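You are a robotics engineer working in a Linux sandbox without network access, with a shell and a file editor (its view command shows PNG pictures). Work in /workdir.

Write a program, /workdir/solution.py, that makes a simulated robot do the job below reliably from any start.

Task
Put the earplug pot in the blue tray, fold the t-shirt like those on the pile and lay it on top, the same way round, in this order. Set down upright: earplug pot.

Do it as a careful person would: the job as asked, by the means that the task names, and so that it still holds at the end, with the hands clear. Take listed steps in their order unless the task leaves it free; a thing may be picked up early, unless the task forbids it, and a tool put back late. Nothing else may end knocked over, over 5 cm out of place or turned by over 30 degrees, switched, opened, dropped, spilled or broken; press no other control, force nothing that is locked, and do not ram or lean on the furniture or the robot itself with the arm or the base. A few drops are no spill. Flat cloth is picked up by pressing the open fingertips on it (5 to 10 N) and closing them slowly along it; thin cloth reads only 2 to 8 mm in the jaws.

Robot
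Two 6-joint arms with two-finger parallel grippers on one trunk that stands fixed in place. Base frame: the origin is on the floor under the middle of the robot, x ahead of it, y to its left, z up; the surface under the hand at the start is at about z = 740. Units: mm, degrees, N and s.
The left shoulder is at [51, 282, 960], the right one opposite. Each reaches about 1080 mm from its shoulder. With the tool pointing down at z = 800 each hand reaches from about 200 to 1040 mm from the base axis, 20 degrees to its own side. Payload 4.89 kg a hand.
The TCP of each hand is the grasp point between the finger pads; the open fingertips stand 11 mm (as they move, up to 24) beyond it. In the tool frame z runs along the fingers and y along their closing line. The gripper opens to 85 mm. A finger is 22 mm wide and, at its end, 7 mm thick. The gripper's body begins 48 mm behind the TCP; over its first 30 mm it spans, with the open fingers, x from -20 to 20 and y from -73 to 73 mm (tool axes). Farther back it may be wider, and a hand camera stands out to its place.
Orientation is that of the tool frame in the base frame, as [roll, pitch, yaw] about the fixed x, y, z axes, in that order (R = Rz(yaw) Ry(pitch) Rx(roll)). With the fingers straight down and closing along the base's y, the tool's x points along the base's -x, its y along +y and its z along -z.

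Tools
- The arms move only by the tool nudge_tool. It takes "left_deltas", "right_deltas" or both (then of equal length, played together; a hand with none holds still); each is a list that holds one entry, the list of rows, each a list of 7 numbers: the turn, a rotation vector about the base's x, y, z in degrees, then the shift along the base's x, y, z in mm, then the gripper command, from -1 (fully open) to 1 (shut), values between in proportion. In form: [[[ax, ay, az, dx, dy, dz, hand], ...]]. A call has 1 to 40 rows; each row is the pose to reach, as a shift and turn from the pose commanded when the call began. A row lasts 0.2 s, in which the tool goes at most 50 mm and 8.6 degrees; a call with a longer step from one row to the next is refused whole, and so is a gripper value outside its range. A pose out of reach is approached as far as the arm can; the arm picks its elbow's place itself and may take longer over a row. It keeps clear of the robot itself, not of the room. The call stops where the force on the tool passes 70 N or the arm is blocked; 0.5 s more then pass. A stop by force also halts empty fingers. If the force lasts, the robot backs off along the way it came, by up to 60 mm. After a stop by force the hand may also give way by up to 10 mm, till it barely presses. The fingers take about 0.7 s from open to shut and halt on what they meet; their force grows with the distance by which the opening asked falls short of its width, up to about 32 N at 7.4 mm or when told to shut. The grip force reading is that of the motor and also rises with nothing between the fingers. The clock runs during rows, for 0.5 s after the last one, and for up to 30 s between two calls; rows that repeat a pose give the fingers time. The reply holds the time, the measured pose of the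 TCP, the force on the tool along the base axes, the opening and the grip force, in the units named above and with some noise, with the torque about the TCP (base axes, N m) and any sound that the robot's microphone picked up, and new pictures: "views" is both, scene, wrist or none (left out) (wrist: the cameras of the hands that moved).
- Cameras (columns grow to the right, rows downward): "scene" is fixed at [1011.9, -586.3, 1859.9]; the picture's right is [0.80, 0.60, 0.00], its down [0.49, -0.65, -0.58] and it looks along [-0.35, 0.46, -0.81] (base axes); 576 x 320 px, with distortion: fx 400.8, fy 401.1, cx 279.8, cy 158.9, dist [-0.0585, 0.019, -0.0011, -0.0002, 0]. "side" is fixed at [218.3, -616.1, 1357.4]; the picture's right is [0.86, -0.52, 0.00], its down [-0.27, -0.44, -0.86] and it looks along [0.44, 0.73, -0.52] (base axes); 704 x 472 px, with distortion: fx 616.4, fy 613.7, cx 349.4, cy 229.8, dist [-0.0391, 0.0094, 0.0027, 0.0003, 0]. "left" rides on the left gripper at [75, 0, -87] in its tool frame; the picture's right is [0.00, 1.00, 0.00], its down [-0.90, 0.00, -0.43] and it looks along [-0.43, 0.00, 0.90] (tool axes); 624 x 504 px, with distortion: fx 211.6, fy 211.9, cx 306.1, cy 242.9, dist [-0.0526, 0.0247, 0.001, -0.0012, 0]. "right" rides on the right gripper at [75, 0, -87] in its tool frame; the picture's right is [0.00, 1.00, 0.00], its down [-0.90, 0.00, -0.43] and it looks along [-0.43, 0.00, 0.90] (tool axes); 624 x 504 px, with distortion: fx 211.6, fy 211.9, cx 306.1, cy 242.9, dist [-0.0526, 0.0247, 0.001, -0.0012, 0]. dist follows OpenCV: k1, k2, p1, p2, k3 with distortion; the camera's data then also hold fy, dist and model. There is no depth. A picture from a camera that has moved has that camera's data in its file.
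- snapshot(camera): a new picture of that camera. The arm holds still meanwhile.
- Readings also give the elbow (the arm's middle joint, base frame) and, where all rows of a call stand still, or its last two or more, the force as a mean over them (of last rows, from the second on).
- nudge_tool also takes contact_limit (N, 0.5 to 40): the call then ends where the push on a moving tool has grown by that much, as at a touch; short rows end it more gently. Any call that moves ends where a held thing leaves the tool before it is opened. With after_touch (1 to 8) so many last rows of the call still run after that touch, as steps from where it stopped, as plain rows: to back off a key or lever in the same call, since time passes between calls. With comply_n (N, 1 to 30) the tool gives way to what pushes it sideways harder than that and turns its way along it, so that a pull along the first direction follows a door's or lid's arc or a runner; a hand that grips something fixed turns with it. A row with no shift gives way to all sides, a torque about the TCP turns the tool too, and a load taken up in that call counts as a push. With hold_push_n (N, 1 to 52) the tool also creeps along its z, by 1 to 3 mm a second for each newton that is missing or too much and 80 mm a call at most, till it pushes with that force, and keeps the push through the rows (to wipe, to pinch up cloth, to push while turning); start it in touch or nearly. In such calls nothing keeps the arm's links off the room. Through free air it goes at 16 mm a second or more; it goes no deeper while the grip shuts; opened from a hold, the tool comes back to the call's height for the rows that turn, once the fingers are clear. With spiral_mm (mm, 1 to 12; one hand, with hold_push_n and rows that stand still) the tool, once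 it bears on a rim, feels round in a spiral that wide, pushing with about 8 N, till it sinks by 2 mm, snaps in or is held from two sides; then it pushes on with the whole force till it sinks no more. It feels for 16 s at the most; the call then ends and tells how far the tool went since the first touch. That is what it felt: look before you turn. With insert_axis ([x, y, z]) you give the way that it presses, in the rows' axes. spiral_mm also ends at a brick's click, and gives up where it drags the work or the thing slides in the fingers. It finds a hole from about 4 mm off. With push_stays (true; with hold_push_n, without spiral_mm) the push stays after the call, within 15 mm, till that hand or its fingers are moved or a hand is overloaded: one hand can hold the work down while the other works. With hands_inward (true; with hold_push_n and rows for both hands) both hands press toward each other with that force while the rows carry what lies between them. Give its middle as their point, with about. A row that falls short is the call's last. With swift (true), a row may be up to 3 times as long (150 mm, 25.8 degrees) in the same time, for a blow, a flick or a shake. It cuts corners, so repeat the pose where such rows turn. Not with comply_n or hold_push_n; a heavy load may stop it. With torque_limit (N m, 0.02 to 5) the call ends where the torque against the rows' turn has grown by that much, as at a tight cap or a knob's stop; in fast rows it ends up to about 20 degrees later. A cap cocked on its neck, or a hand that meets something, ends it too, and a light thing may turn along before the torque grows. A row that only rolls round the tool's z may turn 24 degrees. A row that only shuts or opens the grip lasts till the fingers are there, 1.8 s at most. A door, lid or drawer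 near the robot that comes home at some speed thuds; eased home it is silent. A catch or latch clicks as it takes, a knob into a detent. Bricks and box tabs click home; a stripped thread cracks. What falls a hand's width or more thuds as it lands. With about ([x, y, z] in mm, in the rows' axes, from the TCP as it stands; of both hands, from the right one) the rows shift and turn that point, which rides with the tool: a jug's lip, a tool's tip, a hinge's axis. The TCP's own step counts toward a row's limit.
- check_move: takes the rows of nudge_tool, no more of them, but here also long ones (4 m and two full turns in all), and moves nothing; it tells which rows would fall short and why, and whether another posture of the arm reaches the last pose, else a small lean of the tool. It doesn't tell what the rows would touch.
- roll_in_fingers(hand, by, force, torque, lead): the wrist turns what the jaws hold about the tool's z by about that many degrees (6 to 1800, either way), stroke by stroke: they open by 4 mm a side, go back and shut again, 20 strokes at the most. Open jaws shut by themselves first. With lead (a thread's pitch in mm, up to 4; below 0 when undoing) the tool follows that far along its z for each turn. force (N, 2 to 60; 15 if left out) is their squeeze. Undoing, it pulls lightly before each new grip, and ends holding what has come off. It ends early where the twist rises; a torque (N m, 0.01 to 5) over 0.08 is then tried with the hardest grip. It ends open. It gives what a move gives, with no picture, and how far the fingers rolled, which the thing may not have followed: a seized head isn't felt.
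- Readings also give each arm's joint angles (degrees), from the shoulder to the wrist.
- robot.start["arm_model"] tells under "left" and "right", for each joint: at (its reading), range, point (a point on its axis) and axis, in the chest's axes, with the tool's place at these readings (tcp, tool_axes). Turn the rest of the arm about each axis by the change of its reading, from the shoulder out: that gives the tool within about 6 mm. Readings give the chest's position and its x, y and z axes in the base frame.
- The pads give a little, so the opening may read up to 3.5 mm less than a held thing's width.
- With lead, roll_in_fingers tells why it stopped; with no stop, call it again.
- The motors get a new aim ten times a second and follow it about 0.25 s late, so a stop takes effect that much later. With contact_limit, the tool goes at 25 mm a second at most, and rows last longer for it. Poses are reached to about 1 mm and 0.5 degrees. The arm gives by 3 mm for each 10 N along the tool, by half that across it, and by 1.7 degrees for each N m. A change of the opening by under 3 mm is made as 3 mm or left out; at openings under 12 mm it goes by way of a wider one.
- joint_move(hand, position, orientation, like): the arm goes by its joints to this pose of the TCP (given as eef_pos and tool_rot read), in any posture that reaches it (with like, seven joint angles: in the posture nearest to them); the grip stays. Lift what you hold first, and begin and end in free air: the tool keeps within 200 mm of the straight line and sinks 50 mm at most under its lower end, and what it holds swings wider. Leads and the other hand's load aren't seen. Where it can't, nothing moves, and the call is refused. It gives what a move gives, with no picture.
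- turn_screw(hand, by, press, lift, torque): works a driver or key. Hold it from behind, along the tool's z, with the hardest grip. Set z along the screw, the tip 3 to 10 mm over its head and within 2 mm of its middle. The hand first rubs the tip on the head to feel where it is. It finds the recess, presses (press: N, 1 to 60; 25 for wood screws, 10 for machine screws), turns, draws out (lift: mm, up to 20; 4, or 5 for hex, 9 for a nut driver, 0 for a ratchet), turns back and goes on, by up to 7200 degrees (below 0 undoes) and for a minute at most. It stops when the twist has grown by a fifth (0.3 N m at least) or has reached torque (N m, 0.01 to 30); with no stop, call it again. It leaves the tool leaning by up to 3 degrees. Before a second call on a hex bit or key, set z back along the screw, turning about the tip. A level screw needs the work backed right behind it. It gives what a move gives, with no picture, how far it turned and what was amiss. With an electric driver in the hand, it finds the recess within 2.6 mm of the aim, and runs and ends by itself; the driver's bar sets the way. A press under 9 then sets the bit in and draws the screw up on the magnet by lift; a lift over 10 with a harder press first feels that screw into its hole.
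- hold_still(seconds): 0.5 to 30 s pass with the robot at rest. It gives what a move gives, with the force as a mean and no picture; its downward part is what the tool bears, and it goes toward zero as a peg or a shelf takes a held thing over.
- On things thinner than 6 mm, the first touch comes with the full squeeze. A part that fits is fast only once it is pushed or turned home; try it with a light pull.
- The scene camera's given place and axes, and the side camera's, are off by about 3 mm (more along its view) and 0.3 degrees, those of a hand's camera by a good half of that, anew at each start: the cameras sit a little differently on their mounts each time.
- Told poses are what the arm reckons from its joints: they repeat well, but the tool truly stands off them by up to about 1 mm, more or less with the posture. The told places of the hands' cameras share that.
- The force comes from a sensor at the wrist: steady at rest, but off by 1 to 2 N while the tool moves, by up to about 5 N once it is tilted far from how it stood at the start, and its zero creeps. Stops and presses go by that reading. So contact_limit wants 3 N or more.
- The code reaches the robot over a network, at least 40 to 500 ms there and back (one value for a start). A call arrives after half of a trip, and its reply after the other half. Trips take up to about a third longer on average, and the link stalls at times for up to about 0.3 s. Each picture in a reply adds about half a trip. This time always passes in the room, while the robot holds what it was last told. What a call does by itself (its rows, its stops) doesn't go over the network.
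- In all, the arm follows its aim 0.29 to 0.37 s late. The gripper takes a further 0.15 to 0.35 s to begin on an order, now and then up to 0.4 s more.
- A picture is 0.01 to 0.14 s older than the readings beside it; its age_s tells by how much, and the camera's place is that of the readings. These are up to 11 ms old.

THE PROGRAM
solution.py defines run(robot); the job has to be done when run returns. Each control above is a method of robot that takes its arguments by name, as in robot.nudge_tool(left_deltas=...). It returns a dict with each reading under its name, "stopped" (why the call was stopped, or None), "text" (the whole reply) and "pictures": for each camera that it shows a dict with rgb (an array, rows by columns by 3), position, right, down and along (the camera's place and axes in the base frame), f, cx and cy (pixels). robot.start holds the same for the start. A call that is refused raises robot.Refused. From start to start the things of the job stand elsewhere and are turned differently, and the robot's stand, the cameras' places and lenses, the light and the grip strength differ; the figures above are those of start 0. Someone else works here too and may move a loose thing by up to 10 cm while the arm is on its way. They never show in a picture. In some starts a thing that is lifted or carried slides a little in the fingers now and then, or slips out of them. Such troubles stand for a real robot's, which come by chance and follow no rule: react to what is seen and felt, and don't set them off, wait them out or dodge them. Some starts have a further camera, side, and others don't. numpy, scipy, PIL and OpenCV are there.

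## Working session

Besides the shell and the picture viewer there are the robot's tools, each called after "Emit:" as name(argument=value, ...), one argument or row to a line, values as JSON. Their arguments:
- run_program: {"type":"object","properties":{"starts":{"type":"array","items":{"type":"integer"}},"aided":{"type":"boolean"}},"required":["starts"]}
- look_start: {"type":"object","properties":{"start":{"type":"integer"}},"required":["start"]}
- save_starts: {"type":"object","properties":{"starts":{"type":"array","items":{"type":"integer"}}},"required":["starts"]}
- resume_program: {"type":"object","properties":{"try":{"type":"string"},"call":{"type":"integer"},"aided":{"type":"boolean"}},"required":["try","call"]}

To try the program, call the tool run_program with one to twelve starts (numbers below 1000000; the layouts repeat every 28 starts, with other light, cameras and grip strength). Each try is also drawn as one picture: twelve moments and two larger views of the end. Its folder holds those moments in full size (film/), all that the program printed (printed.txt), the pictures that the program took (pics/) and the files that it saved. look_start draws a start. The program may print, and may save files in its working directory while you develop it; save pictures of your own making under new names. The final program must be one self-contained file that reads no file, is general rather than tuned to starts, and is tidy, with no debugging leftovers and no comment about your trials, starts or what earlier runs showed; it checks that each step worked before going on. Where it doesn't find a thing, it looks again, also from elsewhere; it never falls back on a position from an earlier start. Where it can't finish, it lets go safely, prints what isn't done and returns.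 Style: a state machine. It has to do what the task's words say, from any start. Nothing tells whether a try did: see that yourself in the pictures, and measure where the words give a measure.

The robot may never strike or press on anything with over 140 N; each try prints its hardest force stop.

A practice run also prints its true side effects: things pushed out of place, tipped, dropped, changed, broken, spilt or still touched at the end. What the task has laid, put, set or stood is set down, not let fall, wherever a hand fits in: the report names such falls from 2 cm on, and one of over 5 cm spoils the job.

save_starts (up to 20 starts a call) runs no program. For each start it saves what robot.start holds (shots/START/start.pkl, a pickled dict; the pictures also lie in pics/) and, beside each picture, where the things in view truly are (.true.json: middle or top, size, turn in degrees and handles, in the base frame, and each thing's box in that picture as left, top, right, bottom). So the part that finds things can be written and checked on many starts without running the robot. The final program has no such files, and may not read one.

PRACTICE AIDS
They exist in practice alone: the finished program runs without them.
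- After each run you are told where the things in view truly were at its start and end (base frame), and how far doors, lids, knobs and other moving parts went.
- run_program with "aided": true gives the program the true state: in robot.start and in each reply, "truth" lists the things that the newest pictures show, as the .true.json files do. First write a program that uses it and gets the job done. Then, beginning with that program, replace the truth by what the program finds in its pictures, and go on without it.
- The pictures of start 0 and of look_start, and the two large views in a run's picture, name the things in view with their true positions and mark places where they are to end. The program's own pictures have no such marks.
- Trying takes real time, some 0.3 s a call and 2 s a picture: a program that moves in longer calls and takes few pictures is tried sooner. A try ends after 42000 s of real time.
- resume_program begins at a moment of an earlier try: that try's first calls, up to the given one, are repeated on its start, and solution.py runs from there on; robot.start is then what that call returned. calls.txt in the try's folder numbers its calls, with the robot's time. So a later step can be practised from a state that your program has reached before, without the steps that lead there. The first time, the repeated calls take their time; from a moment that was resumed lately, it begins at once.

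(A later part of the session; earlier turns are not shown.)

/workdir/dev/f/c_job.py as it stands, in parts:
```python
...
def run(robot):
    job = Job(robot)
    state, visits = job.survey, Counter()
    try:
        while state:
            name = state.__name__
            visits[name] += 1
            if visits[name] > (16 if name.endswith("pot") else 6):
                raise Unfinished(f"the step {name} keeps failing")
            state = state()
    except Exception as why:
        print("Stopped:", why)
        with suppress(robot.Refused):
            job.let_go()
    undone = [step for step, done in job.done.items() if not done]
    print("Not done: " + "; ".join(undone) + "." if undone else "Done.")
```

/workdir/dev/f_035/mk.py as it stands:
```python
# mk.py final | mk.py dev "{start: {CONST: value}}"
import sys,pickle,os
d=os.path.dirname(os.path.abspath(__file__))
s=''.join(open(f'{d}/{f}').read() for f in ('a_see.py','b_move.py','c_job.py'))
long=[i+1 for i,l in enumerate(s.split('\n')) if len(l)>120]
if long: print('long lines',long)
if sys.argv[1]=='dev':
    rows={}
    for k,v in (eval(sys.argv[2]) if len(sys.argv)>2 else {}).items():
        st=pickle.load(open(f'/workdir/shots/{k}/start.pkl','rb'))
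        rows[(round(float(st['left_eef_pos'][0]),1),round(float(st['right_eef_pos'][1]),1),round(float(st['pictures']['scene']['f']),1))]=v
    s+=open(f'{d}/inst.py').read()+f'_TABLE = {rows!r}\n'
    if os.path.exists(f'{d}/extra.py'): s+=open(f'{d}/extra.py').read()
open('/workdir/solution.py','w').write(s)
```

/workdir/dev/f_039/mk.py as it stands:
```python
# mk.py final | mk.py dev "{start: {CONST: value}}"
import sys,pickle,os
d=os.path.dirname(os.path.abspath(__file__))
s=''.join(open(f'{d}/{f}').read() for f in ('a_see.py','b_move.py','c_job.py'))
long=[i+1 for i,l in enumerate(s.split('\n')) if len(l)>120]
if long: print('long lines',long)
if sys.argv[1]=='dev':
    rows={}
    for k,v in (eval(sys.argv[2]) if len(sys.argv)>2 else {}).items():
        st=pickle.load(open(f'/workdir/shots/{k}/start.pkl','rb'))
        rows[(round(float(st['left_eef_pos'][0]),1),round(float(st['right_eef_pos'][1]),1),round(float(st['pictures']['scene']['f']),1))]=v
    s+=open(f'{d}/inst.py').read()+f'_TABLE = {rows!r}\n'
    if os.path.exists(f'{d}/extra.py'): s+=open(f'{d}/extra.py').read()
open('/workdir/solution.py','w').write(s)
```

```bash
cd /workdir; for k in 1 23 15 24 4 8; do echo "=== $k"; sed -n '/#### tipped/,$p' runs/041_start$k/log.txt | grep -v "^==" | grep -E "FAIL|true|joints|found|^pot" | grep -v "changed by as much" | cut -c1-330 | sed -E 's/l \[675,520[^|]*\| //; s/F\[[^]]*\] //g'; done
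```

```text
=== 1
found [723.7, -204.0] 40.0 -2 [695.5, -205.8] 0.00
pot ([723.2, -204.2], 40.0, -4) lean 0
      true earplug pot (518, 264, 845, 38)
      true earplug pot (519, 263, 809, 36)
      true earplug pot (519, 263, 771, 36)
      true earplug pot (536, 251, 759, 89)
found [533.5, 252.4] 90.0 328 [694.5, -200.5] -5.0
pot ([533.0, 251.5], 90.0, 328) lean 0
  t=58.5 (164) grip_pot: r [546,244,841] d[-4,3,46] s741 w54.8 g0.1 FAIL  right hand out of reach, approached as far as the arm can: row 16 (row 16: joint 6 at its end (1 is at the shoulder); short by 0.0 mm and 9.0 degrees)
  t=60.0 (166) grip_pot: r [544,243,886] d[-2,-1,-24] s828 w54.8 g0.1 FAIL  right hand out of reach, approached as far as the arm can: row 2 (row 2: joint 3, 6 at its end (1 is at the shoulder); short by 24.0 mm and 0.0 degrees)
joints
      true earplug pot (517, 264, 819, 1)
      true earplug pot (517, 264, 811, 1)
      true earplug pot (517, 264, 768, 1)
      true earplug pot (516, 263, 770, 0)
found [515.9, 262.3] 0.00 0.00 [699.2, -204.8] 0.00
  t=89.5 (253) aim_at_pot: r [520,260,840] d[4,-2,13] s722 w54.0 g0.0 FAIL  right hand out of reach, approached as far as the arm can: row 8 (row 8: joint 3 at its end (1 is at the shoulder); short by 2.0 mm and 4.0 degrees)
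  t=91.8 (257) aim_at_pot: r [519,259,863] d[-1,-1,-47] s827 w65.9 g0.2 FAIL  right hand out of reach, approached as far as the arm can: row 1 (row 1: joint 3 at its end (1 is at the shoulder); short by 12.0 mm and 0.0 degrees)
joints
pot ([514.4, 263.9], 0.00, 0.00) lean 0
      true earplug pot (701, -205, 841, 0)
      true earplug pot (696, -204, 810, 0)
      true earplug pot (696, -204, 770, 0)
found [693.7, -201.7] 0.00 0.00 [695.5, -205.6] 0.00
=== 23
found [725.8, -163.0] 40.0 274 [715.3, -132.2] 10.0
pot None lean 0
found [723.7, -162.0] 40.0 278 [717.7, -130.3] 10.0
pot ([722.0, -162.3], 40.0, 286) lean 0
      true earplug pot (730, -159, 774, 38)
found [728.6, -159.2] 40.0 272 [711.4, -131.7] 10.0
pot ([726.3, -159.4], 40.0, 278) lean 0
      true earplug pot (727, -160, 774, 38)
      true earplug pot (475, 277, 844, 33)
      true earplug pot (477, 277, 808, 32)
      true earplug pot (476, 278, 771, 33)
      true earplug pot (497, 263, 759, 89)
found [496.8, 266.7] 90.0 320 [713.3, -133.6] 10.0
  t=69.7 (172) aim_at_pot: r [483,274,840] d[-14,7,22] s714 w48.8 g0.1 FAIL  right hand out of reach, approached as far as the arm can: row 11 (row 11: joint 6 at its end (1 is at the shoulder); short by 3.0 mm and 9.0 degrees)
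joints
pot ([496.1, 260.7], 90.0, 320) lean 0
  t=83.3 (195) grip_pot: r [506,255,840] d[-6,8,45] s697 w54.8 g0.0 FAIL  right hand out of reach, approached as far as the arm can: row 14 (row 14: joint 6 at its end (1 is at the shoulder); short by 0.0 mm and 4.0 degrees)
joints
      true earplug pot (495, 261, 759, 89)
      true earplug pot (476, 277, 816, 4)
      true earplug pot (476, 278, 768, 0)
  t=107.5 (268) leave_pot: r [481,274,790] d[0,0,-49] s713 w46.0 g0.0 FAIL  right hand out of reach, approached as far as the arm can: row 7 (row 7: the arm would meet the other arm; short by 11.0 mm and 0.0 degrees)
      true earplug pot (474, 277, 770, 0)
  t=108.7 (272) seek_pot/search: r [481,274,790] d[-294,474,-289] s743 w46.0 g0.1 FAIL  right hand out of reach, approached as far as the arm can: row 1 (row 1: the arm would meet the other arm; short by 25.0 mm and 0.0 degrees)
  t=110.5 (274) seek_pot/search: r [481,274,790] d[0,0,-120] s717 w85.2 g0.0 FAIL  right hand out of reach, approached as far as the arm can: row 1 (row 1: the arm would meet the other arm; short by 40.0 mm and 0.0 degrees)
joints
found [467.9, 271.9] 0.00 0.00 [726.8, -139.7] 10.0
pot ([474.9, 274.5], 0.00, 0.00) lean 0
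      true earplug pot (727, -140, 845, 1)
      true earplug pot (711, -131, 844, 2)
      true earplug pot (715, -132, 812, 1)
      true earplug pot (715, -131, 770, 0)
found [715.6, -131.5] 0.00 0.00 [713.9, -131.3] 10.0
=== 15
found [823.3, -154.1] 40.0 176 [849.6, -154.9] 5.0
pot ([806.0, -149.2], 40.0, 184) lean 0
pot None lean 0
found [817.7, -148.9] 40.0 176 [854.9, -155.3] 5.0
pot ([809.5, -146.4], 40.0, 166) lean 0
      true earplug pot (822, -153, 774, 43)
found [817.5, -149.0] 40.0 174 [852.5, -153.7] 5.0
pot None lean 0
found [822.7, -157.0] 40.0 154 [853.4, -153.1] 5.0
pot None lean 0
found [823.3, -155.8] 40.0 158 [850.2, -153.1] 5.0
pot None lean 0
found [822.5, -157.6] 40.0 154 [852.5, -153.4] 5.0
pot ([825.5, -150.9], 40.0, 210) lean 0
      true earplug pot (821, -156, 774, 40)
      true earplug pot (576, 246, 845, 39)
      true earplug pot (575, 245, 810, 39)
      true earplug pot (575, 247, 771, 38)
      true earplug pot (596, 230, 759, 89)
found [595.8, 226.0] 90.0 320 [841.5, -146.8] 5.0
  t=86.2 (232) aim_at_pot: r [578,242,840] d[-17,16,22] s739 w48.8 g0.0 FAIL  right hand out of reach, approached as far as the arm can: row 11 (row 11: joint 6 at its end (1 is at the shoulder); short by 2.0 mm and 8.0 degrees)
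joints
pot ([597.6, 228.2], 90.0, 314) lean 0
      true earplug pot (596, 228, 759, 89)
      true earplug pot (565, 252, 814, 2)
      true earplug pot (565, 252, 806, 1)
      true earplug pot (565, 252, 768, 1)
      true earplug pot (565, 251, 770, 0)
found [559.9, 261.2] 0.00 0.00 [860.1, -165.0] 5.0
  t=121.1 (325) aim_at_pot: r [568,249,840] d[9,-12,13] s746 w52.8 g0.1 FAIL  right hand out of reach, approached as far as the arm can: row 7 (row 7: joint 3 at its end (1 is at the shoulder); short by 4.0 mm and 9.0 degrees)
  t=123.3 (328) aim_at_pot: r [568,246,874] d[0,-3,-36] s827 w65.5 g0.0 FAIL  right hand out of reach, approached as far as the arm can: row 2 (row 2: joint 3 at its end (1 is at the shoulder); short by 35.0 mm and 0.0 degrees)
joints
pot ([565.0, 249.5], 0.00, 0.00) lean 0
      true earplug pot (859, -164, 843, 1)
      true earplug pot (845, -151, 843, 1)
      true earplug pot (848, -152, 812, 1)
      true earplug pot (848, -154, 770, 0)
found [849.9, -154.2] 0.00 0.00 [850.0, -151.8] 10.0
=== 24
found [816.7, -30.8] 90.0 146 [901.0, -124.3] -30.0
pot ([819.6, -31.3], 90.0, 142) lean 0
      true earplug pot (560, 243, 832, 88)
      true earplug pot (560, 244, 796, 88)
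      true earplug pot (559, 243, 758, 88)
found [558.3, 242.2] 90.0 22 [896.0, -122.7] -30.0
pot ([558.8, 243.4], 90.0, 20) lean 0
      true earplug pot (557, 243, 807, 89)
      true earplug pot (557, 242, 799, 89)
      true earplug pot (557, 243, 758, 89)
found [554.3, 240.8] 90.0 328 [896.0, -122.7] -30.0
pot ([554.4, 241.3], 90.0, 330) lean 0
      true earplug pot (555, 241, 760, 89)
      true earplug pot (556, 244, 815, 2)
      true earplug pot (556, 243, 807, 2)
      true earplug pot (557, 244, 768, 2)
      true earplug pot (556, 243, 770, 0)
found [559.4, 243.7] 0.00 0.00 [910.8, -132.9] -30.0
pot ([557.3, 242.4], 0.00, 0.00) lean 15
      true earplug pot (558, 242, 769, 1)
      true earplug pot (911, -133, 846, 1)
      true earplug pot (897, -125, 846, 1)
      true earplug pot (898, -125, 812, 1)
      true earplug pot (898, -125, 770, 1)
found [899.7, -125.3] 0.00 0.00 [899.0, -123.8] -30.0
=== 4
found [821.0, -207.9] 40.0 98 [818.2, -238.3] 5.0
pot ([820.7, -207.2], 40.0, 100) lean 0
      true earplug pot (514, 184, 844, 35)
      true earplug pot (515, 184, 809, 35)
      true earplug pot (515, 183, 770, 35)
      true earplug pot (536, 171, 759, 88)
found [535.8, 172.7] 90.0 332 [835.7, -237.4] -5.0
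pot ([535.7, 170.6], 90.0, 338) lean 0
  t=55.1 (158) grip_pot: r [548,165,839] d[-6,2,44] s717 w54.7 g0.0 FAIL  right hand out of reach, approached as far as the arm can: row 16 (row 16: joint 6 at its end (1 is at the shoulder); short by 0.0 mm and 3.0 degrees)
joints
      true earplug pot (513, 184, 815, 1)
      true earplug pot (514, 184, 808, 0)
      true earplug pot (513, 184, 768, 0)
      true earplug pot (513, 184, 770, 0)
found [507.5, 186.5] 0.00 0.00 [833.0, -242.0] 5.0
pot ([512.3, 184.6], 0.00, 0.00) lean 0
      true earplug pot (833, -242, 844, 1)
      true earplug pot (817, -233, 843, 0)
      true earplug pot (818, -235, 812, 1)
      true earplug pot (818, -235, 770, 0)
found [819.8, -233.0] 0.00 0.00 [819.5, -232.2] 5.0
=== 8
found [909.1, -131.3] 40.0 262 [910.7, -105.7] 5.0
pot None lean 15
found [907.4, -127.7] 40.0 246 [910.0, -105.7] 5.0
      true earplug pot (923, -99, 761, 89)
pot ([925.6, -97.0], 90.0, 228) lean 15
pot ([926.9, -98.8], 90.0, 226) lean 15
      true earplug pot (583, 178, 805, 89)
      true earplug pot (583, 178, 797, 89)
      true earplug pot (584, 178, 758, 89)
found [584.8, 177.7] 90.0 308 [908.4, -100.5] 5.0
pot ([585.2, 176.9], 90.0, 306) lean 15
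      true earplug pot (584, 178, 815, 2)
      true earplug pot (584, 178, 806, 2)
      true earplug pot (584, 178, 768, 2)
      true earplug pot (581, 176, 770, 0)
found [570.7, 181.7] 0.00 0.00 [918.9, -108.2] 5.0
pot ([582.8, 175.3], 0.00, 0.00) lean 15
      true earplug pot (919, -108, 816, 1)
      true earplug pot (913, -105, 813, 1)
      true earplug pot (912, -104, 770, 1)
found [914.2, -103.5] 0.00 0.00 [910.5, -107.2] 5.0
```

```bash
cd /workdir/dev; sed -i 's/(16 if name.endswith("pot") else 6)/(24 if name.endswith("pot") else 6)/' f/c_job.py; ls f/extra.py 2>/dev/null; python f/mk.py final; for s in 1 2 3 4; do python sim2.py 6 $s 2>&1 | tail -3; done; cp /workdir/solution.py solution_042.py; rm -rf f_042; cp -r f f_042; wc -l /workdir/solution.py; diff solution_039.py solution_042.py | head -150
```

```text
1 hem [439. 338.] 1 pile [ 521. -149.] -3 Done.
2 hem [413. 356.] 3 pile [ 576. -210.] -3 Done.
3 hem [474. 295.] 2 pile [ 619. -262.] 2 Done.
4 hem [448. 320.] -3 pile [ 555. -281.] -11 Done.
1270 /workdir/solution.py
30a31
> LEANING, LYING = 40.0, 90.0  # the tilt of a pot that has tipped against a wall, and of one that has tipped over
43c44
< LAY_END = 34.0  # from the fold to the fingertips, once the shirt is laid
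---
> LAY_END = 36.0  # from the fold to the fingertips, once the shirt is laid
264c265
<     """The pot's place; lying is the bearing from its foot to its lid, or None while it stands."""
---
>     """The place of the pot's middle, its tilt from upright, and the bearing from its foot to its lid."""
266,267c267,268
<     def __init__(self, xy, lying=None):
<         self.xy, self.lying = np.array(xy, float), lying
---
>     def __init__(self, xy, tilt=0.0, yaw=0.0):
>         self.xy, self.tilt, self.yaw = np.array(xy, float), tilt, yaw
271c272
<         return self.lying is None
---
>         return self.tilt == 0
275,279c276,277
<         if self.stands:
<             middle, axes = np.r_[self.xy, TABLE_Z + POT_HEIGHT / 2], np.eye(3)
<         else:
<             middle = np.r_[self.xy, TABLE_Z + POT_WIDTH / 2]
<             axes = np.array([[0, 0, 1], [*heading(self.lying + 90), 0], [*heading(self.lying), 0]])
---
>         axes = Rotation.from_euler("yz", [self.tilt, self.yaw], degrees=True).as_matrix().T
>         middle = np.r_[self.xy, TABLE_Z + heading(self.tilt) @ [POT_HEIGHT, POT_WIDTH] / 2]
289a288
>         A leaning pose needs something to lean on, so it has to fit clearly better than the others.
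303c302
<         score = sum(2 * h.sum() - h.size for h in hits) + sum(dark) - spilt.sum()
---
>         score = (sum(2 * h.sum() - h.size for h in hits) + sum(dark) - spilt.sum()) * (1 - 0.2 * (self.tilt == LEANING))
310c309
<             moves = [Pot(pot.xy + step * heading(a), pot.lying) for a in range(0, 360, 60)]
---
>             moves = [Pot(pot.xy + step * heading(a), pot.tilt, pot.yaw) for a in range(0, 360, 60)]
312c311
<                 moves += [Pot(pot.xy, pot.lying + 2 * step * sign) for sign in (1, -1)]
---
>                 moves += [Pot(pot.xy, pot.tilt, pot.yaw + 2 * step * sign) for sign in (1, -1)]
330,332c329,331
<                 guesses = (Pot(xy + 5 * heading(a), a) for a in range(0, 360, 20))
<                 lying = max(guesses, key=lambda guess: guess.match(pic, masks)[::-1])
<                 (score, shown), pot = max((p.fitted(pic, masks) for p in (Pot(xy), lying)), key=lambda fit: fit[0])
---
>                 tipped = [max((Pot(xy + 5 * heading(a), tilt, a) for a in range(0, 360, 20)),
>                               key=lambda guess: guess.match(pic, masks)[::-1]) for tilt in (LEANING, LYING)]
>                 (score, shown), pot = max((p.fitted(pic, masks) for p in (Pot(xy), *tipped)), key=lambda fit: fit[0])
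589c588
<     yaw, middle = pot.lying + 180, (POT_WIDTH if lean > 0 else POT_HEIGHT) / 2
---
>     yaw, middle = pot.yaw + 180, (POT_WIDTH if lean > 0 else POT_HEIGHT) / 2
784c783,786
<         """Where and how the pot has to lie for the hand to have the reach and the room to stand it up."""
---
>         """Where and how the pot has to lie for the hand to have the reach and the room to stand it up.
> 
>         That is on the open shirt, where nothing else stands, and far enough in for the fingers to miss its edge.
>         """
786c788
<             hand = Frame(pot.xy, pot.lying).world([(u, 0) for u in (-220, -110, 0, 120)])
---
>             hand = Frame(pot.xy, pot.yaw).world([(u, 0) for u in (-220, -110, 0, 120)])
788,789c790
<             off_cloth = max(gap(xy, self.spread) for xy in hand[:3])
<             return max(0, far - 770) + max(0, 90 - self.room(hand)) + 0.3 * off_cloth
---
>             return 3 * max(0, far - 765) + max(0, 90 - self.room(hand)) + 2 * max(0, 60 + gap(pot.xy, self.spread))
791,793c792,794
<         spots = level_grid(Frame(centroid(self.spread) - [60, 160], 0), 80, 120, 40)[0]
<         return min((Pot(xy, bearing(SHOULDER_AXIS["right"] - xy) + aside) for xy in spots for aside in (0, 25, 50, 65)),
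<                    key=cost)
---
>         spots = level_grid(Frame(centroid(self.spread) - [80, 100], 0), 80, 60, 20)[0]
>         return min((Pot(xy, LYING, bearing(SHOULDER_AXIS["right"] - xy) + aside)
>                     for aside in (50, 65, 80, 95) for xy in spots), key=cost)
805,806c806,807
<         turn = np.clip(wrap(place.lying - pot.lying), -120, 120)
<         xy, yaw, floor = pot.xy, closing_yaw(pot.lying + 90, 40 - turn / 2), TABLE_Z
---
>         turn = np.clip(wrap(place.yaw - pot.yaw), -120, 120)
>         xy, yaw, floor = pot.xy, closing_yaw(pot.yaw + 90, 40 - turn / 2), TABLE_Z
851c852,853
<             if distance(self.pot.xy, place.xy) < 50 and abs(wrap(place.lying - self.pot.lying)) < 25:
---
>             there = distance(self.pot.xy, place.xy) < 45 and abs(wrap(place.yaw - self.pot.yaw)) < 25
>             if there and in_reach("right", aslant(self.pot, 30)):
1260c1262
<             if visits[name] > (16 if name.endswith("pot") else 6):
---
>             if visits[name] > (24 if name.endswith("pot") else 6):
```

Emit:
run_program(
  starts=[253,256,257,259,260,263,266,267,271,275,278,279],
)

```text
start 253: the program ran to its end; ended at 164 s after 45 calls; force stops 0; side effects: none; picture: runs/042_start253/film.png
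truly, at the start (base frame, mm): earplug pot middle [820.0, -6.0, 766.0], turned -150.0 degrees; tray top [698.0, -205.0, 744.0], turned -90.0 degrees; small t-shirt middle [680.0, 362.0, 742.0], its own corners (two of the hem, then the upper outer ends) [[417.0, 185.0, 742.0], [424.0, 549.0, 742.0], [813.0, 633.0, 743.0], [801.0, 85.0, 742.0]], the middle of its top edge [904.0, 357.0, 742.0], 100% lying open; folded t-shirt middle [482.0, -114.0, 792.0], turned -91.0 degrees; folded t-shirt middle [487.0, -108.0, 771.0], turned -90.0 degrees; folded t-shirt middle [480.0, -117.0, 750.0], turned -92.0 degrees; blue tray middle [698.0, -205.0, 757.0], turned -90.0 degrees
truly, at the end (base frame, mm): earplug pot middle [697.0, -204.0, 770.0], turned -149.0 degrees; tray top [698.0, -205.0, 744.0], turned -90.0 degrees; small t-shirt middle [478.0, -117.0, 816.0], its own corners (two of the hem, then the upper outer ends) [[572.0, -71.0, 806.0], [575.0, -166.0, 807.0], [527.0, -79.0, 812.0], [535.0, -171.0, 829.0]], the middle of its top edge [608.0, -124.0, 793.0], 28% lying open; folded t-shirt middle [482.0, -114.0, 792.0], turned -91.0 degrees; folded t-shirt middle [487.0, -108.0, 771.0], turned -90.0 degrees; folded t-shirt middle [480.0, -117.0, 750.0], turned -92.0 degrees; blue tray middle [698.0, -205.0, 757.0], turned -90.0 degrees
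Done.

start 256: the program ran to its end; ended at 147 s after 45 calls; force stops 0; side effects: none; picture: runs/042_start256/film.png
truly, at the start (base frame, mm): earplug pot middle [803.0, -99.0, 766.0], turned 36.0 degrees; tray top [819.0, -235.0, 744.0], turned -86.0 degrees; small t-shirt middle [669.0, 282.0, 742.0], its own corners (two of the hem, then the upper outer ends) [[400.0, 114.0, 742.0], [419.0, 478.0, 742.0], [810.0, 550.0, 743.0], [781.0, 2.0, 743.0]], the middle of its top edge [893.0, 271.0, 742.0], 100% lying open; folded t-shirt middle [547.0, -110.0, 792.0], turned -93.0 degrees; folded t-shirt middle [551.0, -106.0, 771.0], turned -92.0 degrees; folded t-shirt middle [545.0, -114.0, 750.0], turned -94.0 degrees; blue tray middle [819.0, -235.0, 757.0], turned -86.0 degrees
truly, at the end (base frame, mm): earplug pot middle [819.0, -234.0, 770.0], turned 36.0 degrees; tray top [819.0, -235.0, 744.0], turned -86.0 degrees; small t-shirt middle [541.0, -114.0, 814.0], its own corners (two of the hem, then the upper outer ends) [[642.0, -80.0, 807.0], [628.0, -171.0, 807.0], [604.0, -77.0, 813.0], [595.0, -154.0, 827.0]], the middle of its top edge [673.0, -107.0, 794.0], 28% lying open; folded t-shirt middle [547.0, -110.0, 792.0], turned -93.0 degrees; folded t-shirt middle [551.0, -106.0, 771.0], turned -92.0 degrees; folded t-shirt middle [545.0, -114.0, 750.0], turned -94.0 degrees; blue tray middle [819.0, -235.0, 757.0], turned -86.0 degrees
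Done.

start 257: the program ran to its end; ended at 159 s after 43 calls; force stops 0; side effects: none; picture: runs/042_start257/film.png
truly, at the start (base frame, mm): earplug pot middle [928.0, -233.0, 766.0], turned -62.0 degrees; tray top [754.0, -304.0, 744.0], turned 75.0 degrees; small t-shirt middle [633.0, 183.0, 742.0], its own corners (two of the hem, then the upper outer ends) [[367.0, 10.0, 742.0], [380.0, 374.0, 742.0], [770.0, 452.0, 743.0], [750.0, -96.0, 743.0]], the middle of its top edge [857.0, 174.0, 742.0], 100% lying open; folded t-shirt middle [520.0, -308.0, 792.0], turned -88.0 degrees; folded t-shirt middle [527.0, -300.0, 771.0], turned -87.0 degrees; folded t-shirt middle [520.0, -309.0, 750.0], turned -89.0 degrees; blue tray middle [754.0, -304.0, 757.0], turned 75.0 degrees
truly, at the end (base frame, mm): earplug pot middle [753.0, -307.0, 770.0], turned -62.0 degrees; tray top [754.0, -304.0, 744.0], turned 75.0 degrees; small t-shirt middle [518.0, -308.0, 816.0], its own corners (two of the hem, then the upper outer ends) [[625.0, -264.0, 808.0], [625.0, -368.0, 809.0], [549.0, -255.0, 812.0], [561.0, -339.0, 825.0]], the middle of its top edge [637.0, -290.0, 801.0], 27% lying open; folded t-shirt middle [520.0, -308.0, 792.0], turned -88.0 degrees; folded t-shirt middle [527.0, -300.0, 771.0], turned -87.0 degrees; folded t-shirt middle [520.0, -309.0, 750.0], turned -89.0 degrees; blue tray middle [754.0, -304.0, 757.0], turned 75.0 degrees
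Done.

start 259: the program ran to its end; ended at 145 s after 44 calls; force stops 0; side effects: none; picture: runs/042_start259/film.png
truly, at the start (base frame, mm): earplug pot middle [898.0, -224.0, 766.0], turned -129.0 degrees; tray top [803.0, -370.0, 744.0], turned -75.0 degrees; small t-shirt middle [703.0, 130.0, 742.0], its own corners (two of the hem, then the upper outer ends) [[437.0, -44.0, 742.0], [450.0, 321.0, 742.0], [839.0, 399.0, 743.0], [820.0, -149.0, 743.0]], the middle of its top edge [927.0, 122.0, 742.0], 100% lying open; folded t-shirt middle [578.0, -292.0, 792.0], turned -92.0 degrees; folded t-shirt middle [582.0, -288.0, 771.0], turned -91.0 degrees; folded t-shirt middle [577.0, -296.0, 750.0], turned -93.0 degrees; blue tray middle [803.0, -370.0, 757.0], turned -75.0 degrees
truly, at the end (base frame, mm): earplug pot middle [801.0, -367.0, 770.0], turned -128.0 degrees; tray top [803.0, -370.0, 744.0], turned -75.0 degrees; small t-shirt middle [574.0, -296.0, 813.0], its own corners (two of the hem, then the upper outer ends) [[673.0, -262.0, 812.0], [676.0, -343.0, 810.0], [619.0, -251.0, 813.0], [617.0, -362.0, 819.0]], the middle of its top edge [703.0, -308.0, 795.0], 28% lying open; folded t-shirt middle [578.0, -292.0, 792.0], turned -92.0 degrees; folded t-shirt middle [582.0, -288.0, 771.0], turned -91.0 degrees; folded t-shirt middle [577.0, -296.0, 750.0], turned -93.0 degrees; blue tray middle [803.0, -370.0, 757.0], turned -75.0 degrees
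Done.

start 260: the program ran to its end; ended at 150 s after 45 calls; force stops 0; side effects: none; picture: runs/042_start260/film.png
truly, at the start (base frame, mm): earplug pot middle [739.0, 54.0, 766.0], turned 106.0 degrees; tray top [910.0, -103.0, 744.0], turned -87.0 degrees; small t-shirt middle [759.0, 300.0, 742.0], its own corners (two of the hem, then the upper outer ends) [[499.0, 117.0, 742.0], [499.0, 482.0, 743.0], [886.0, 574.0, 743.0], [886.0, 25.0, 743.0]], the middle of its top edge [983.0, 300.0, 742.0], 100% lying open; folded t-shirt middle [645.0, -171.0, 792.0], turned -102.0 degrees; folded t-shirt middle [650.0, -176.0, 771.0], turned -101.0 degrees; folded t-shirt middle [644.0, -179.0, 750.0], turned -104.0 degrees; blue tray middle [910.0, -103.0, 757.0], turned -87.0 degrees
truly, at the end (base frame, mm): earplug pot middle [914.0, -105.0, 770.0], turned 91.0 degrees; tray top [910.0, -103.0, 744.0], turned -87.0 degrees; small t-shirt middle [650.0, -173.0, 815.0], its own corners (two of the hem, then the upper outer ends) [[762.0, -151.0, 808.0], [738.0, -246.0, 808.0], [703.0, -136.0, 814.0], [692.0, -226.0, 829.0]], the middle of its top edge [767.0, -199.0, 795.0], 27% lying open; folded t-shirt middle [645.0, -171.0, 792.0], turned -102.0 degrees; folded t-shirt middle [650.0, -176.0, 771.0], turned -101.0 degrees; folded t-shirt middle [644.0, -179.0, 750.0], turned -104.0 degrees; blue tray middle [910.0, -103.0, 757.0], turned -87.0 degrees
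Done.

start 263: the program ran to its end; ended at 157 s after 45 calls; force stops 0; side effects: none; picture: runs/042_start263/film.png
truly, at the start (base frame, mm): earplug pot middle [652.0, 11.0, 766.0], turned -32.0 degrees; tray top [820.0, -202.0, 744.0], turned -83.0 degrees; small t-shirt middle [702.0, 281.0, 742.0], its own corners (two of the hem, then the upper outer ends) [[449.0, 90.0, 742.0], [436.0, 454.0, 742.0], [819.0, 560.0, 743.0], [838.0, 11.0, 743.0]], the middle of its top edge [926.0, 289.0, 742.0], 100% lying open; folded t-shirt middle [558.0, -166.0, 792.0], turned -90.0 degrees; folded t-shirt middle [565.0, -160.0, 771.0], turned -89.0 degrees; folded t-shirt middle [557.0, -168.0, 750.0], turned -91.0 degrees; blue tray middle [820.0, -202.0, 757.0], turned -83.0 degrees
truly, at the end (base frame, mm): earplug pot middle [818.0, -203.0, 770.0], turned 12.0 degrees; tray top [820.0, -202.0, 744.0], turned -83.0 degrees; small t-shirt middle [553.0, -169.0, 815.0], its own corners (two of the hem, then the upper outer ends) [[643.0, -131.0, 821.0], [656.0, -221.0, 806.0], [607.0, -136.0, 818.0], [602.0, -221.0, 822.0]], the middle of its top edge [680.0, -157.0, 799.0], 28% lying open; folded t-shirt middle [558.0, -166.0, 792.0], turned -90.0 degrees; folded t-shirt middle [565.0, -160.0, 771.0], turned -89.0 degrees; folded t-shirt middle [557.0, -168.0, 750.0], turned -91.0 degrees; blue tray middle [820.0, -202.0, 757.0], turned -83.0 degrees
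Done.

start 266: the program ran to its end; ended at 145 s after 44 calls; force stops 0; side effects: none; picture: runs/042_start266/film.png
truly, at the start (base frame, mm): earplug pot middle [601.0, -70.0, 766.0], turned -144.0 degrees; tray top [792.0, -148.0, 744.0], turned -84.0 degrees; small t-shirt middle [580.0, 270.0, 742.0], its own corners (two of the hem, then the upper outer ends) [[324.0, 82.0, 742.0], [317.0, 447.0, 742.0], [701.0, 547.0, 743.0], [713.0, -2.0, 743.0]], the middle of its top edge [804.0, 275.0, 742.0], 100% lying open; folded t-shirt middle [541.0, -269.0, 792.0], turned -70.0 degrees; folded t-shirt middle [545.0, -261.0, 771.0], turned -69.0 degrees; folded t-shirt middle [543.0, -267.0, 750.0], turned -72.0 degrees; blue tray middle [792.0, -148.0, 757.0], turned -84.0 degrees; carton middle [1000.0, -350.0, 810.0], turned -94.0 degrees
truly, at the end (base frame, mm): earplug pot middle [794.0, -148.0, 770.0], turned -104.0 degrees; tray top [792.0, -148.0, 744.0], turned -84.0 degrees; small t-shirt middle [535.0, -270.0, 815.0], its own corners (two of the hem, then the upper outer ends) [[596.0, -208.0, 831.0], [654.0, -284.0, 809.0], [564.0, -213.0, 811.0], [603.0, -273.0, 818.0]], the middle of its top edge [647.0, -217.0, 803.0], 27% lying open; folded t-shirt middle [541.0, -269.0, 792.0], turned -70.0 degrees; folded t-shirt middle [545.0, -261.0, 771.0], turned -69.0 degrees; folded t-shirt middle [542.0, -267.0, 750.0], turned -72.0 degrees; blue tray middle [792.0, -148.0, 757.0], turned -84.0 degrees
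Done.

start 267: the program ran to its end; ended at 168 s after 45 calls; force stops 0; side effects: none; picture: runs/042_start267/film.png
truly, at the start (base frame, mm): earplug pot middle [750.0, 69.0, 766.0], turned 49.0 degrees; tray top [850.0, -153.0, 744.0], turned -83.0 degrees; small t-shirt middle [739.0, 346.0, 742.0], its own corners (two of the hem, then the upper outer ends) [[477.0, 167.0, 742.0], [482.0, 532.0, 742.0], [870.0, 618.0, 743.0], [862.0, 70.0, 743.0]], the middle of its top edge [963.0, 343.0, 742.0], 100% lying open; folded t-shirt middle [615.0, -150.0, 792.0], turned -92.0 degrees; folded t-shirt middle [619.0, -146.0, 771.0], turned -91.0 degrees; folded t-shirt middle [614.0, -154.0, 750.0], turned -94.0 degrees; blue tray middle [850.0, -153.0, 757.0], turned -83.0 degrees
truly, at the end (base frame, mm): earplug pot middle [855.0, -157.0, 770.0], turned 49.0 degrees; tray top [850.0, -153.0, 744.0], turned -83.0 degrees; small t-shirt middle [617.0, -151.0, 815.0], its own corners (two of the hem, then the upper outer ends) [[723.0, -121.0, 810.0], [718.0, -198.0, 812.0], [661.0, -114.0, 814.0], [671.0, -203.0, 827.0]], the middle of its top edge [737.0, -151.0, 798.0], 27% lying open; folded t-shirt middle [615.0, -150.0, 792.0], turned -92.0 degrees; folded t-shirt middle [619.0, -146.0, 771.0], turned -91.0 degrees; folded t-shirt middle [614.0, -154.0, 750.0], turned -94.0 degrees; blue tray middle [850.0, -153.0, 757.0], turned -83.0 degrees
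Done.

start 271: the program ran to its end; ended at 149 s after 45 calls; force stops 0; side effects: none; picture: runs/042_start271/film.png
truly, at the start (base frame, mm): earplug pot middle [695.0, 26.0, 766.0], turned -66.0 degrees; tray top [816.0, -194.0, 744.0], turned -54.0 degrees; small t-shirt middle [783.0, 284.0, 742.0], its own corners (two of the hem, then the upper outer ends) [[511.0, 121.0, 742.0], [537.0, 485.0, 742.0], [930.0, 549.0, 743.0], [889.0, 1.0, 743.0]], the middle of its top edge [1006.0, 268.0, 742.0], 100% lying open; folded t-shirt middle [571.0, -151.0, 792.0], turned -85.0 degrees; folded t-shirt middle [578.0, -140.0, 771.0], turned -84.0 degrees; folded t-shirt middle [574.0, -149.0, 750.0], turned -87.0 degrees; blue tray middle [816.0, -194.0, 757.0], turned -54.0 degrees
truly, at the end (base frame, mm): earplug pot middle [811.0, -194.0, 770.0], turned -87.0 degrees; tray top [816.0, -194.0, 744.0], turned -54.0 degrees; small t-shirt middle [570.0, -150.0, 816.0], its own corners (two of the hem, then the upper outer ends) [[666.0, -99.0, 808.0], [666.0, -181.0, 807.0], [612.0, -107.0, 819.0], [623.0, -184.0, 832.0]], the middle of its top edge [690.0, -129.0, 800.0], 28% lying open; folded t-shirt middle [571.0, -151.0, 792.0], turned -85.0 degrees; folded t-shirt middle [578.0, -140.0, 771.0], turned -84.0 degrees; folded t-shirt middle [574.0, -149.0, 750.0], turned -87.0 degrees; blue tray middle [816.0, -194.0, 757.0], turned -54.0 degrees
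Done.

start 275: the program ran to its end; ended at 144 s after 45 calls; force stops 0; side effects: none; picture: runs/042_start275/film.png
truly, at the start (base frame, mm): earplug pot middle [717.0, -14.0, 766.0], turned -116.0 degrees; tray top [716.0, -133.0, 744.0], turned -80.0 degrees; small t-shirt middle [641.0, 387.0, 742.0], its own corners (two of the hem, then the upper outer ends) [[375.0, 213.0, 742.0], [388.0, 578.0, 742.0], [777.0, 656.0, 743.0], [758.0, 108.0, 743.0]], the middle of its top edge [865.0, 379.0, 742.0], 100% lying open; folded t-shirt middle [470.0, -53.0, 792.0], turned -88.0 degrees; folded t-shirt middle [478.0, -46.0, 771.0], turned -87.0 degrees; blue tray middle [716.0, -133.0, 757.0], turned -80.0 degrees; folded t-shirt middle [470.0, -54.0, 750.0], turned -90.0 degrees
truly, at the end (base frame, mm): earplug pot middle [714.0, -131.0, 770.0], turned -77.0 degrees; tray top [716.0, -133.0, 744.0], turned -80.0 degrees; small t-shirt middle [466.0, -58.0, 815.0], its own corners (two of the hem, then the upper outer ends) [[575.0, 4.0, 809.0], [571.0, -97.0, 811.0], [511.0, -28.0, 811.0], [522.0, -108.0, 829.0]], the middle of its top edge [589.0, -47.0, 801.0], 27% lying open; folded t-shirt middle [470.0, -54.0, 792.0], turned -88.0 degrees; folded t-shirt middle [478.0, -46.0, 771.0], turned -87.0 degrees; folded t-shirt middle [470.0, -54.0, 750.0], turned -90.0 degrees; blue tray middle [716.0, -133.0, 757.0], turned -80.0 degrees
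Done.

start 278: the program ran to its end; ended at 143 s after 45 calls; force stops 0; side effects: none; picture: runs/042_start278/film.png
truly, at the start (base frame, mm): earplug pot middle [795.0, -191.0, 766.0], turned 176.0 degrees; tray top [864.0, -351.0, 744.0], turned -66.0 degrees; small t-shirt middle [736.0, 193.0, 742.0], its own corners (two of the hem, then the upper outer ends) [[478.0, 8.0, 742.0], [475.0, 373.0, 742.0], [860.0, 469.0, 743.0], [866.0, -80.0, 743.0]], the middle of its top edge [960.0, 195.0, 742.0], 100% lying open; folded t-shirt middle [568.0, -248.0, 792.0], turned -87.0 degrees; folded t-shirt middle [576.0, -239.0, 771.0], turned -86.0 degrees; folded t-shirt middle [570.0, -248.0, 750.0], turned -88.0 degrees; blue tray middle [864.0, -351.0, 757.0], turned -66.0 degrees
truly, at the end (base frame, mm): earplug pot middle [864.0, -347.0, 770.0], turned 175.0 degrees; tray top [864.0, -351.0, 744.0], turned -66.0 degrees; small t-shirt middle [560.0, -246.0, 814.0], its own corners (two of the hem, then the upper outer ends) [[655.0, -204.0, 809.0], [653.0, -305.0, 807.0], [617.0, -212.0, 812.0], [618.0, -284.0, 825.0]], the middle of its top edge [691.0, -224.0, 797.0], 30% lying open; folded t-shirt middle [568.0, -248.0, 792.0], turned -87.0 degrees; folded t-shirt middle [576.0, -239.0, 771.0], turned -86.0 degrees; folded t-shirt middle [570.0, -248.0, 750.0], turned -88.0 degrees; blue tray middle [864.0, -351.0, 757.0], turned -66.0 degrees
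Done.

start 279: the program ran to its end; ended at 147 s after 46 calls; force stops 0; side effects: none; picture: runs/042_start279/film.png
truly, at the start (base frame, mm): earplug pot middle [683.0, -61.0, 766.0], turned -68.0 degrees; tray top [754.0, -245.0, 744.0], turned -88.0 degrees; small t-shirt middle [678.0, 259.0, 742.0], its own corners (two of the hem, then the upper outer ends) [[446.0, 42.0, 742.0], [396.0, 404.0, 742.0], [765.0, 548.0, 743.0], [842.0, 5.0, 743.0]], the middle of its top edge [900.0, 290.0, 742.0], 100% lying open; folded t-shirt middle [519.0, -250.0, 792.0], turned -92.0 degrees; folded t-shirt middle [523.0, -246.0, 771.0], turned -91.0 degrees; blue tray middle [754.0, -245.0, 757.0], turned -88.0 degrees; folded t-shirt middle [517.0, -254.0, 750.0], turned -93.0 degrees; carton middle [1000.0, -350.0, 810.0], turned -94.0 degrees
truly, at the end (base frame, mm): earplug pot middle [752.0, -246.0, 770.0], turned -68.0 degrees; tray top [754.0, -245.0, 744.0], turned -88.0 degrees; small t-shirt middle [514.0, -256.0, 816.0], its own corners (two of the hem, then the upper outer ends) [[608.0, -213.0, 807.0], [595.0, -312.0, 807.0], [567.0, -233.0, 817.0], [576.0, -286.0, 831.0]], the middle of its top edge [646.0, -256.0, 791.0], 28% lying open; folded t-shirt middle [519.0, -250.0, 792.0], turned -92.0 degrees; folded t-shirt middle [523.0, -246.0, 771.0], turned -91.0 degrees; folded t-shirt middle [517.0, -254.0, 750.0], turned -93.0 degrees; blue tray middle [754.0, -245.0, 757.0], turned -88.0 degrees
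Done.
```

```bash
cd /workdir/dev; cmp /workdir/solution.py solution_042.py && echo same; cat fin.py; cat ex.py; cat obl.py; python ex.py 042; python fin.py o.png 042 253 256 257 259 260 263 266 267 271 275 278 279; python obl.py o2.png 042 253 256 257 259 260 263 266 267 271 275 278 279; for d in /workdir/runs/042_*; do echo $d $(cat $d/printed.txt | tr '\n' ' '); done
```

```text
same
# usage: fin.py out.png RUN k k ... : top view after the first lay, with the pile's true outline (blue) and 25 mm limit (yellow)
import sys,glob,os,json
from geo import *
import vis,ev
def checks(run,k):
    out=[]; P=ev.pile_of(k)
    for f in sorted(glob.glob(f'/workdir/runs/{run}_start{k}/pics/*_left.png')):
        if os.path.exists(f.replace('left','right')):
            z=json.load(open(f.replace('.png','.json')))['position'][2]
            if abs(z-1220)<8: out.append(f.replace('left','right'))
    return out
def view(run,k,z=815,n=0):
    P=ev.pile_of(k)
    p=loadpic(checks(run,k)[n]); g=np.arange(-165,165,1.0); U,V=np.meshgrid(-g,-g,indexing='ij')
    xy=P.world(np.stack([U,V],-1)); uv=np.nan_to_num(project(p,np.dstack([xy,np.full(U.shape,z)])),nan=-10).astype(np.float32)
    im=cv2.remap(p['rgb'],uv[...,0],uv[...,1],cv2.INTER_CUBIC)
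    cv2.rectangle(im,(165-107,165-122),(165+107,165+122),(0,0,255),1); cv2.rectangle(im,(165-132,165-147),(165+132,165+147),(255,255,0),1)
    cv2.putText(im,f'{run} {k}',(4,12),0,.45,(255,255,255),1); return im
if __name__=='__main__':
    save(sys.argv[1],tile([view(sys.argv[2],int(k)) for k in sys.argv[3:]],4))
# extents of the laid shirt and the size of the pack before it was lifted
from nk2 import *
import json
def pack_pic(d):
    c=[f for f in sorted(glob.glob(d+'/pics/*_left.png')) if os.path.exists(f.replace('left','scene')) and abs(json.load(open(f.replace('.png','.json')))['position'][2]-1139)<8 and f<last]
    return c[-1]
A=[]
for run in sys.argv[1:]:
  for d in sorted(glob.glob(f'/workdir/runs/{run}_start*')):
    k=int(d.split('start')[1]); P=ev.pile_of(k); P=m.Frame(P.origin,P.yaw); c=fin.checks(run,k)
    if not c: continue
    last=c[0].replace('right','left')
    p=loadpic(c[0]); o=m.nearest_outline(p,816,P.origin); u,v=P.local(o).T
    back=[np.median(u[(u<0)&(np.abs(v-a)<8)]) for a in (70,0,-70)]
    pf=m.print_frame(p,P,822); pu,pv=P.local(pf.origin)
    q=loadpic(pack_pic(d)); oo=[x for x in m.cloth_outlines(q,749) if m.area(x)>25e3 and m.distance(m.centroid(x),P.origin)>150]
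    oo=max(oo,key=m.area); fr,L,W=m.box_of(oo,P.yaw+180); uu,vv=fr.local(oo).T
    row=(k,L,W,np.ptp(uu),*back,u.min(),u.max(),pu,pv,m.wrap(pf.yaw-P.yaw),v.max(),v.min(),P.origin[0],P.origin[1],P.yaw)
    A.append(row); print(run,' '.join(f'{x:5.0f}' for x in row))
A=np.array(A); np.save('ex.npy',A)
print('        k     L     W   Lptp  backL backM backR umin umax  prU   prV  prYaw vmax  vmin  px py pyaw')
print('mean',' '.join(f'{x:5.0f}' for x in A.mean(0))); print('sd  ',' '.join(f'{x:5.1f}' for x in A.std(0)))
import sys,glob
from geo import *
import ev,crop
ims=[]
for k in map(int,sys.argv[3:]):
    P=ev.pile_of(k); run=f'{sys.argv[2]}_start{k}'
    fs=sorted(glob.glob(f'/workdir/runs/{run}/pics/*_side.png'))
    f=fs[-1] if len(fs)>1 else sorted(glob.glob(f'/workdir/runs/{run}/pics/*_scene.png'))[-1]
    ims.append(crop.crop(run,f.split('/')[-1][:-4],[*P.origin,800],200,440))
save(sys.argv[1],tile(ims,3))
042   253   245   194   252  -121  -122  -120  -122   123    21    -1    -2   106  -108   482  -114    -1
042   256   253   201   262  -123  -124  -123  -125   126    22     4     3   103  -109   547  -110    -3
042   257   237   200   244  -115  -115  -112  -116   123    13     5     5   105  -111   520  -308     2
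042   259   244   197   251  -121  -123  -120  -123   124    19    -5    -2   101  -110   578  -292    -2
042   260   242   200   250  -106  -109  -107  -109   129    27    -3    -0   101  -106   645  -171   -12
042   263   239   199   247  -120  -125  -122  -125   127    16     7     1   110  -108   558  -166     0
042   266   241   198   249  -122  -126  -123  -126   121     9    12     1   113  -105   541  -269    20
042   267   243   198   251  -107  -111  -111  -112   125    19     5     0   104  -104   615  -150    -2
042   271   240   201   248  -115  -117  -114  -117   126    17    10     3   113  -108   571  -151     5
042   275   239   193   245  -119  -120  -116  -121   125    14    -1     2   103  -110   470   -53     2
042   278   251   200   258  -129  -129  -123  -130   125    14    17     3   115  -103   568  -248     3
042   279   255   194   265  -118  -122  -123  -123   124    30    -3    -1    95  -111   519  -250    -2
        k     L     W   Lptp  backL backM backR umin umax  prU   prV  prYaw vmax  vmin  px py pyaw
mean   265   244   198   252  -118  -120  -118  -121   125    18     4     1   106  -108   551  -190     1
sd     8.5   5.5   2.8   6.2   6.2   5.8   5.4   5.8   1.9   5.7   6.3   2.2   5.7   2.6  48.2  77.7   7.1
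/workdir/runs/042_start253 Done.
/workdir/runs/042_start256 Done.
/workdir/runs/042_start257 Done.
/workdir/runs/042_start259 Done.
/workdir/runs/042_start260 Done.
/workdir/runs/042_start263 Done.
/workdir/runs/042_start266 Done.
/workdir/runs/042_start267 Done.
/workdir/runs/042_start271 Done.
/workdir/runs/042_start275 Done.
/workdir/runs/042_start278 Done.
/workdir/runs/042_start279 Done.
```

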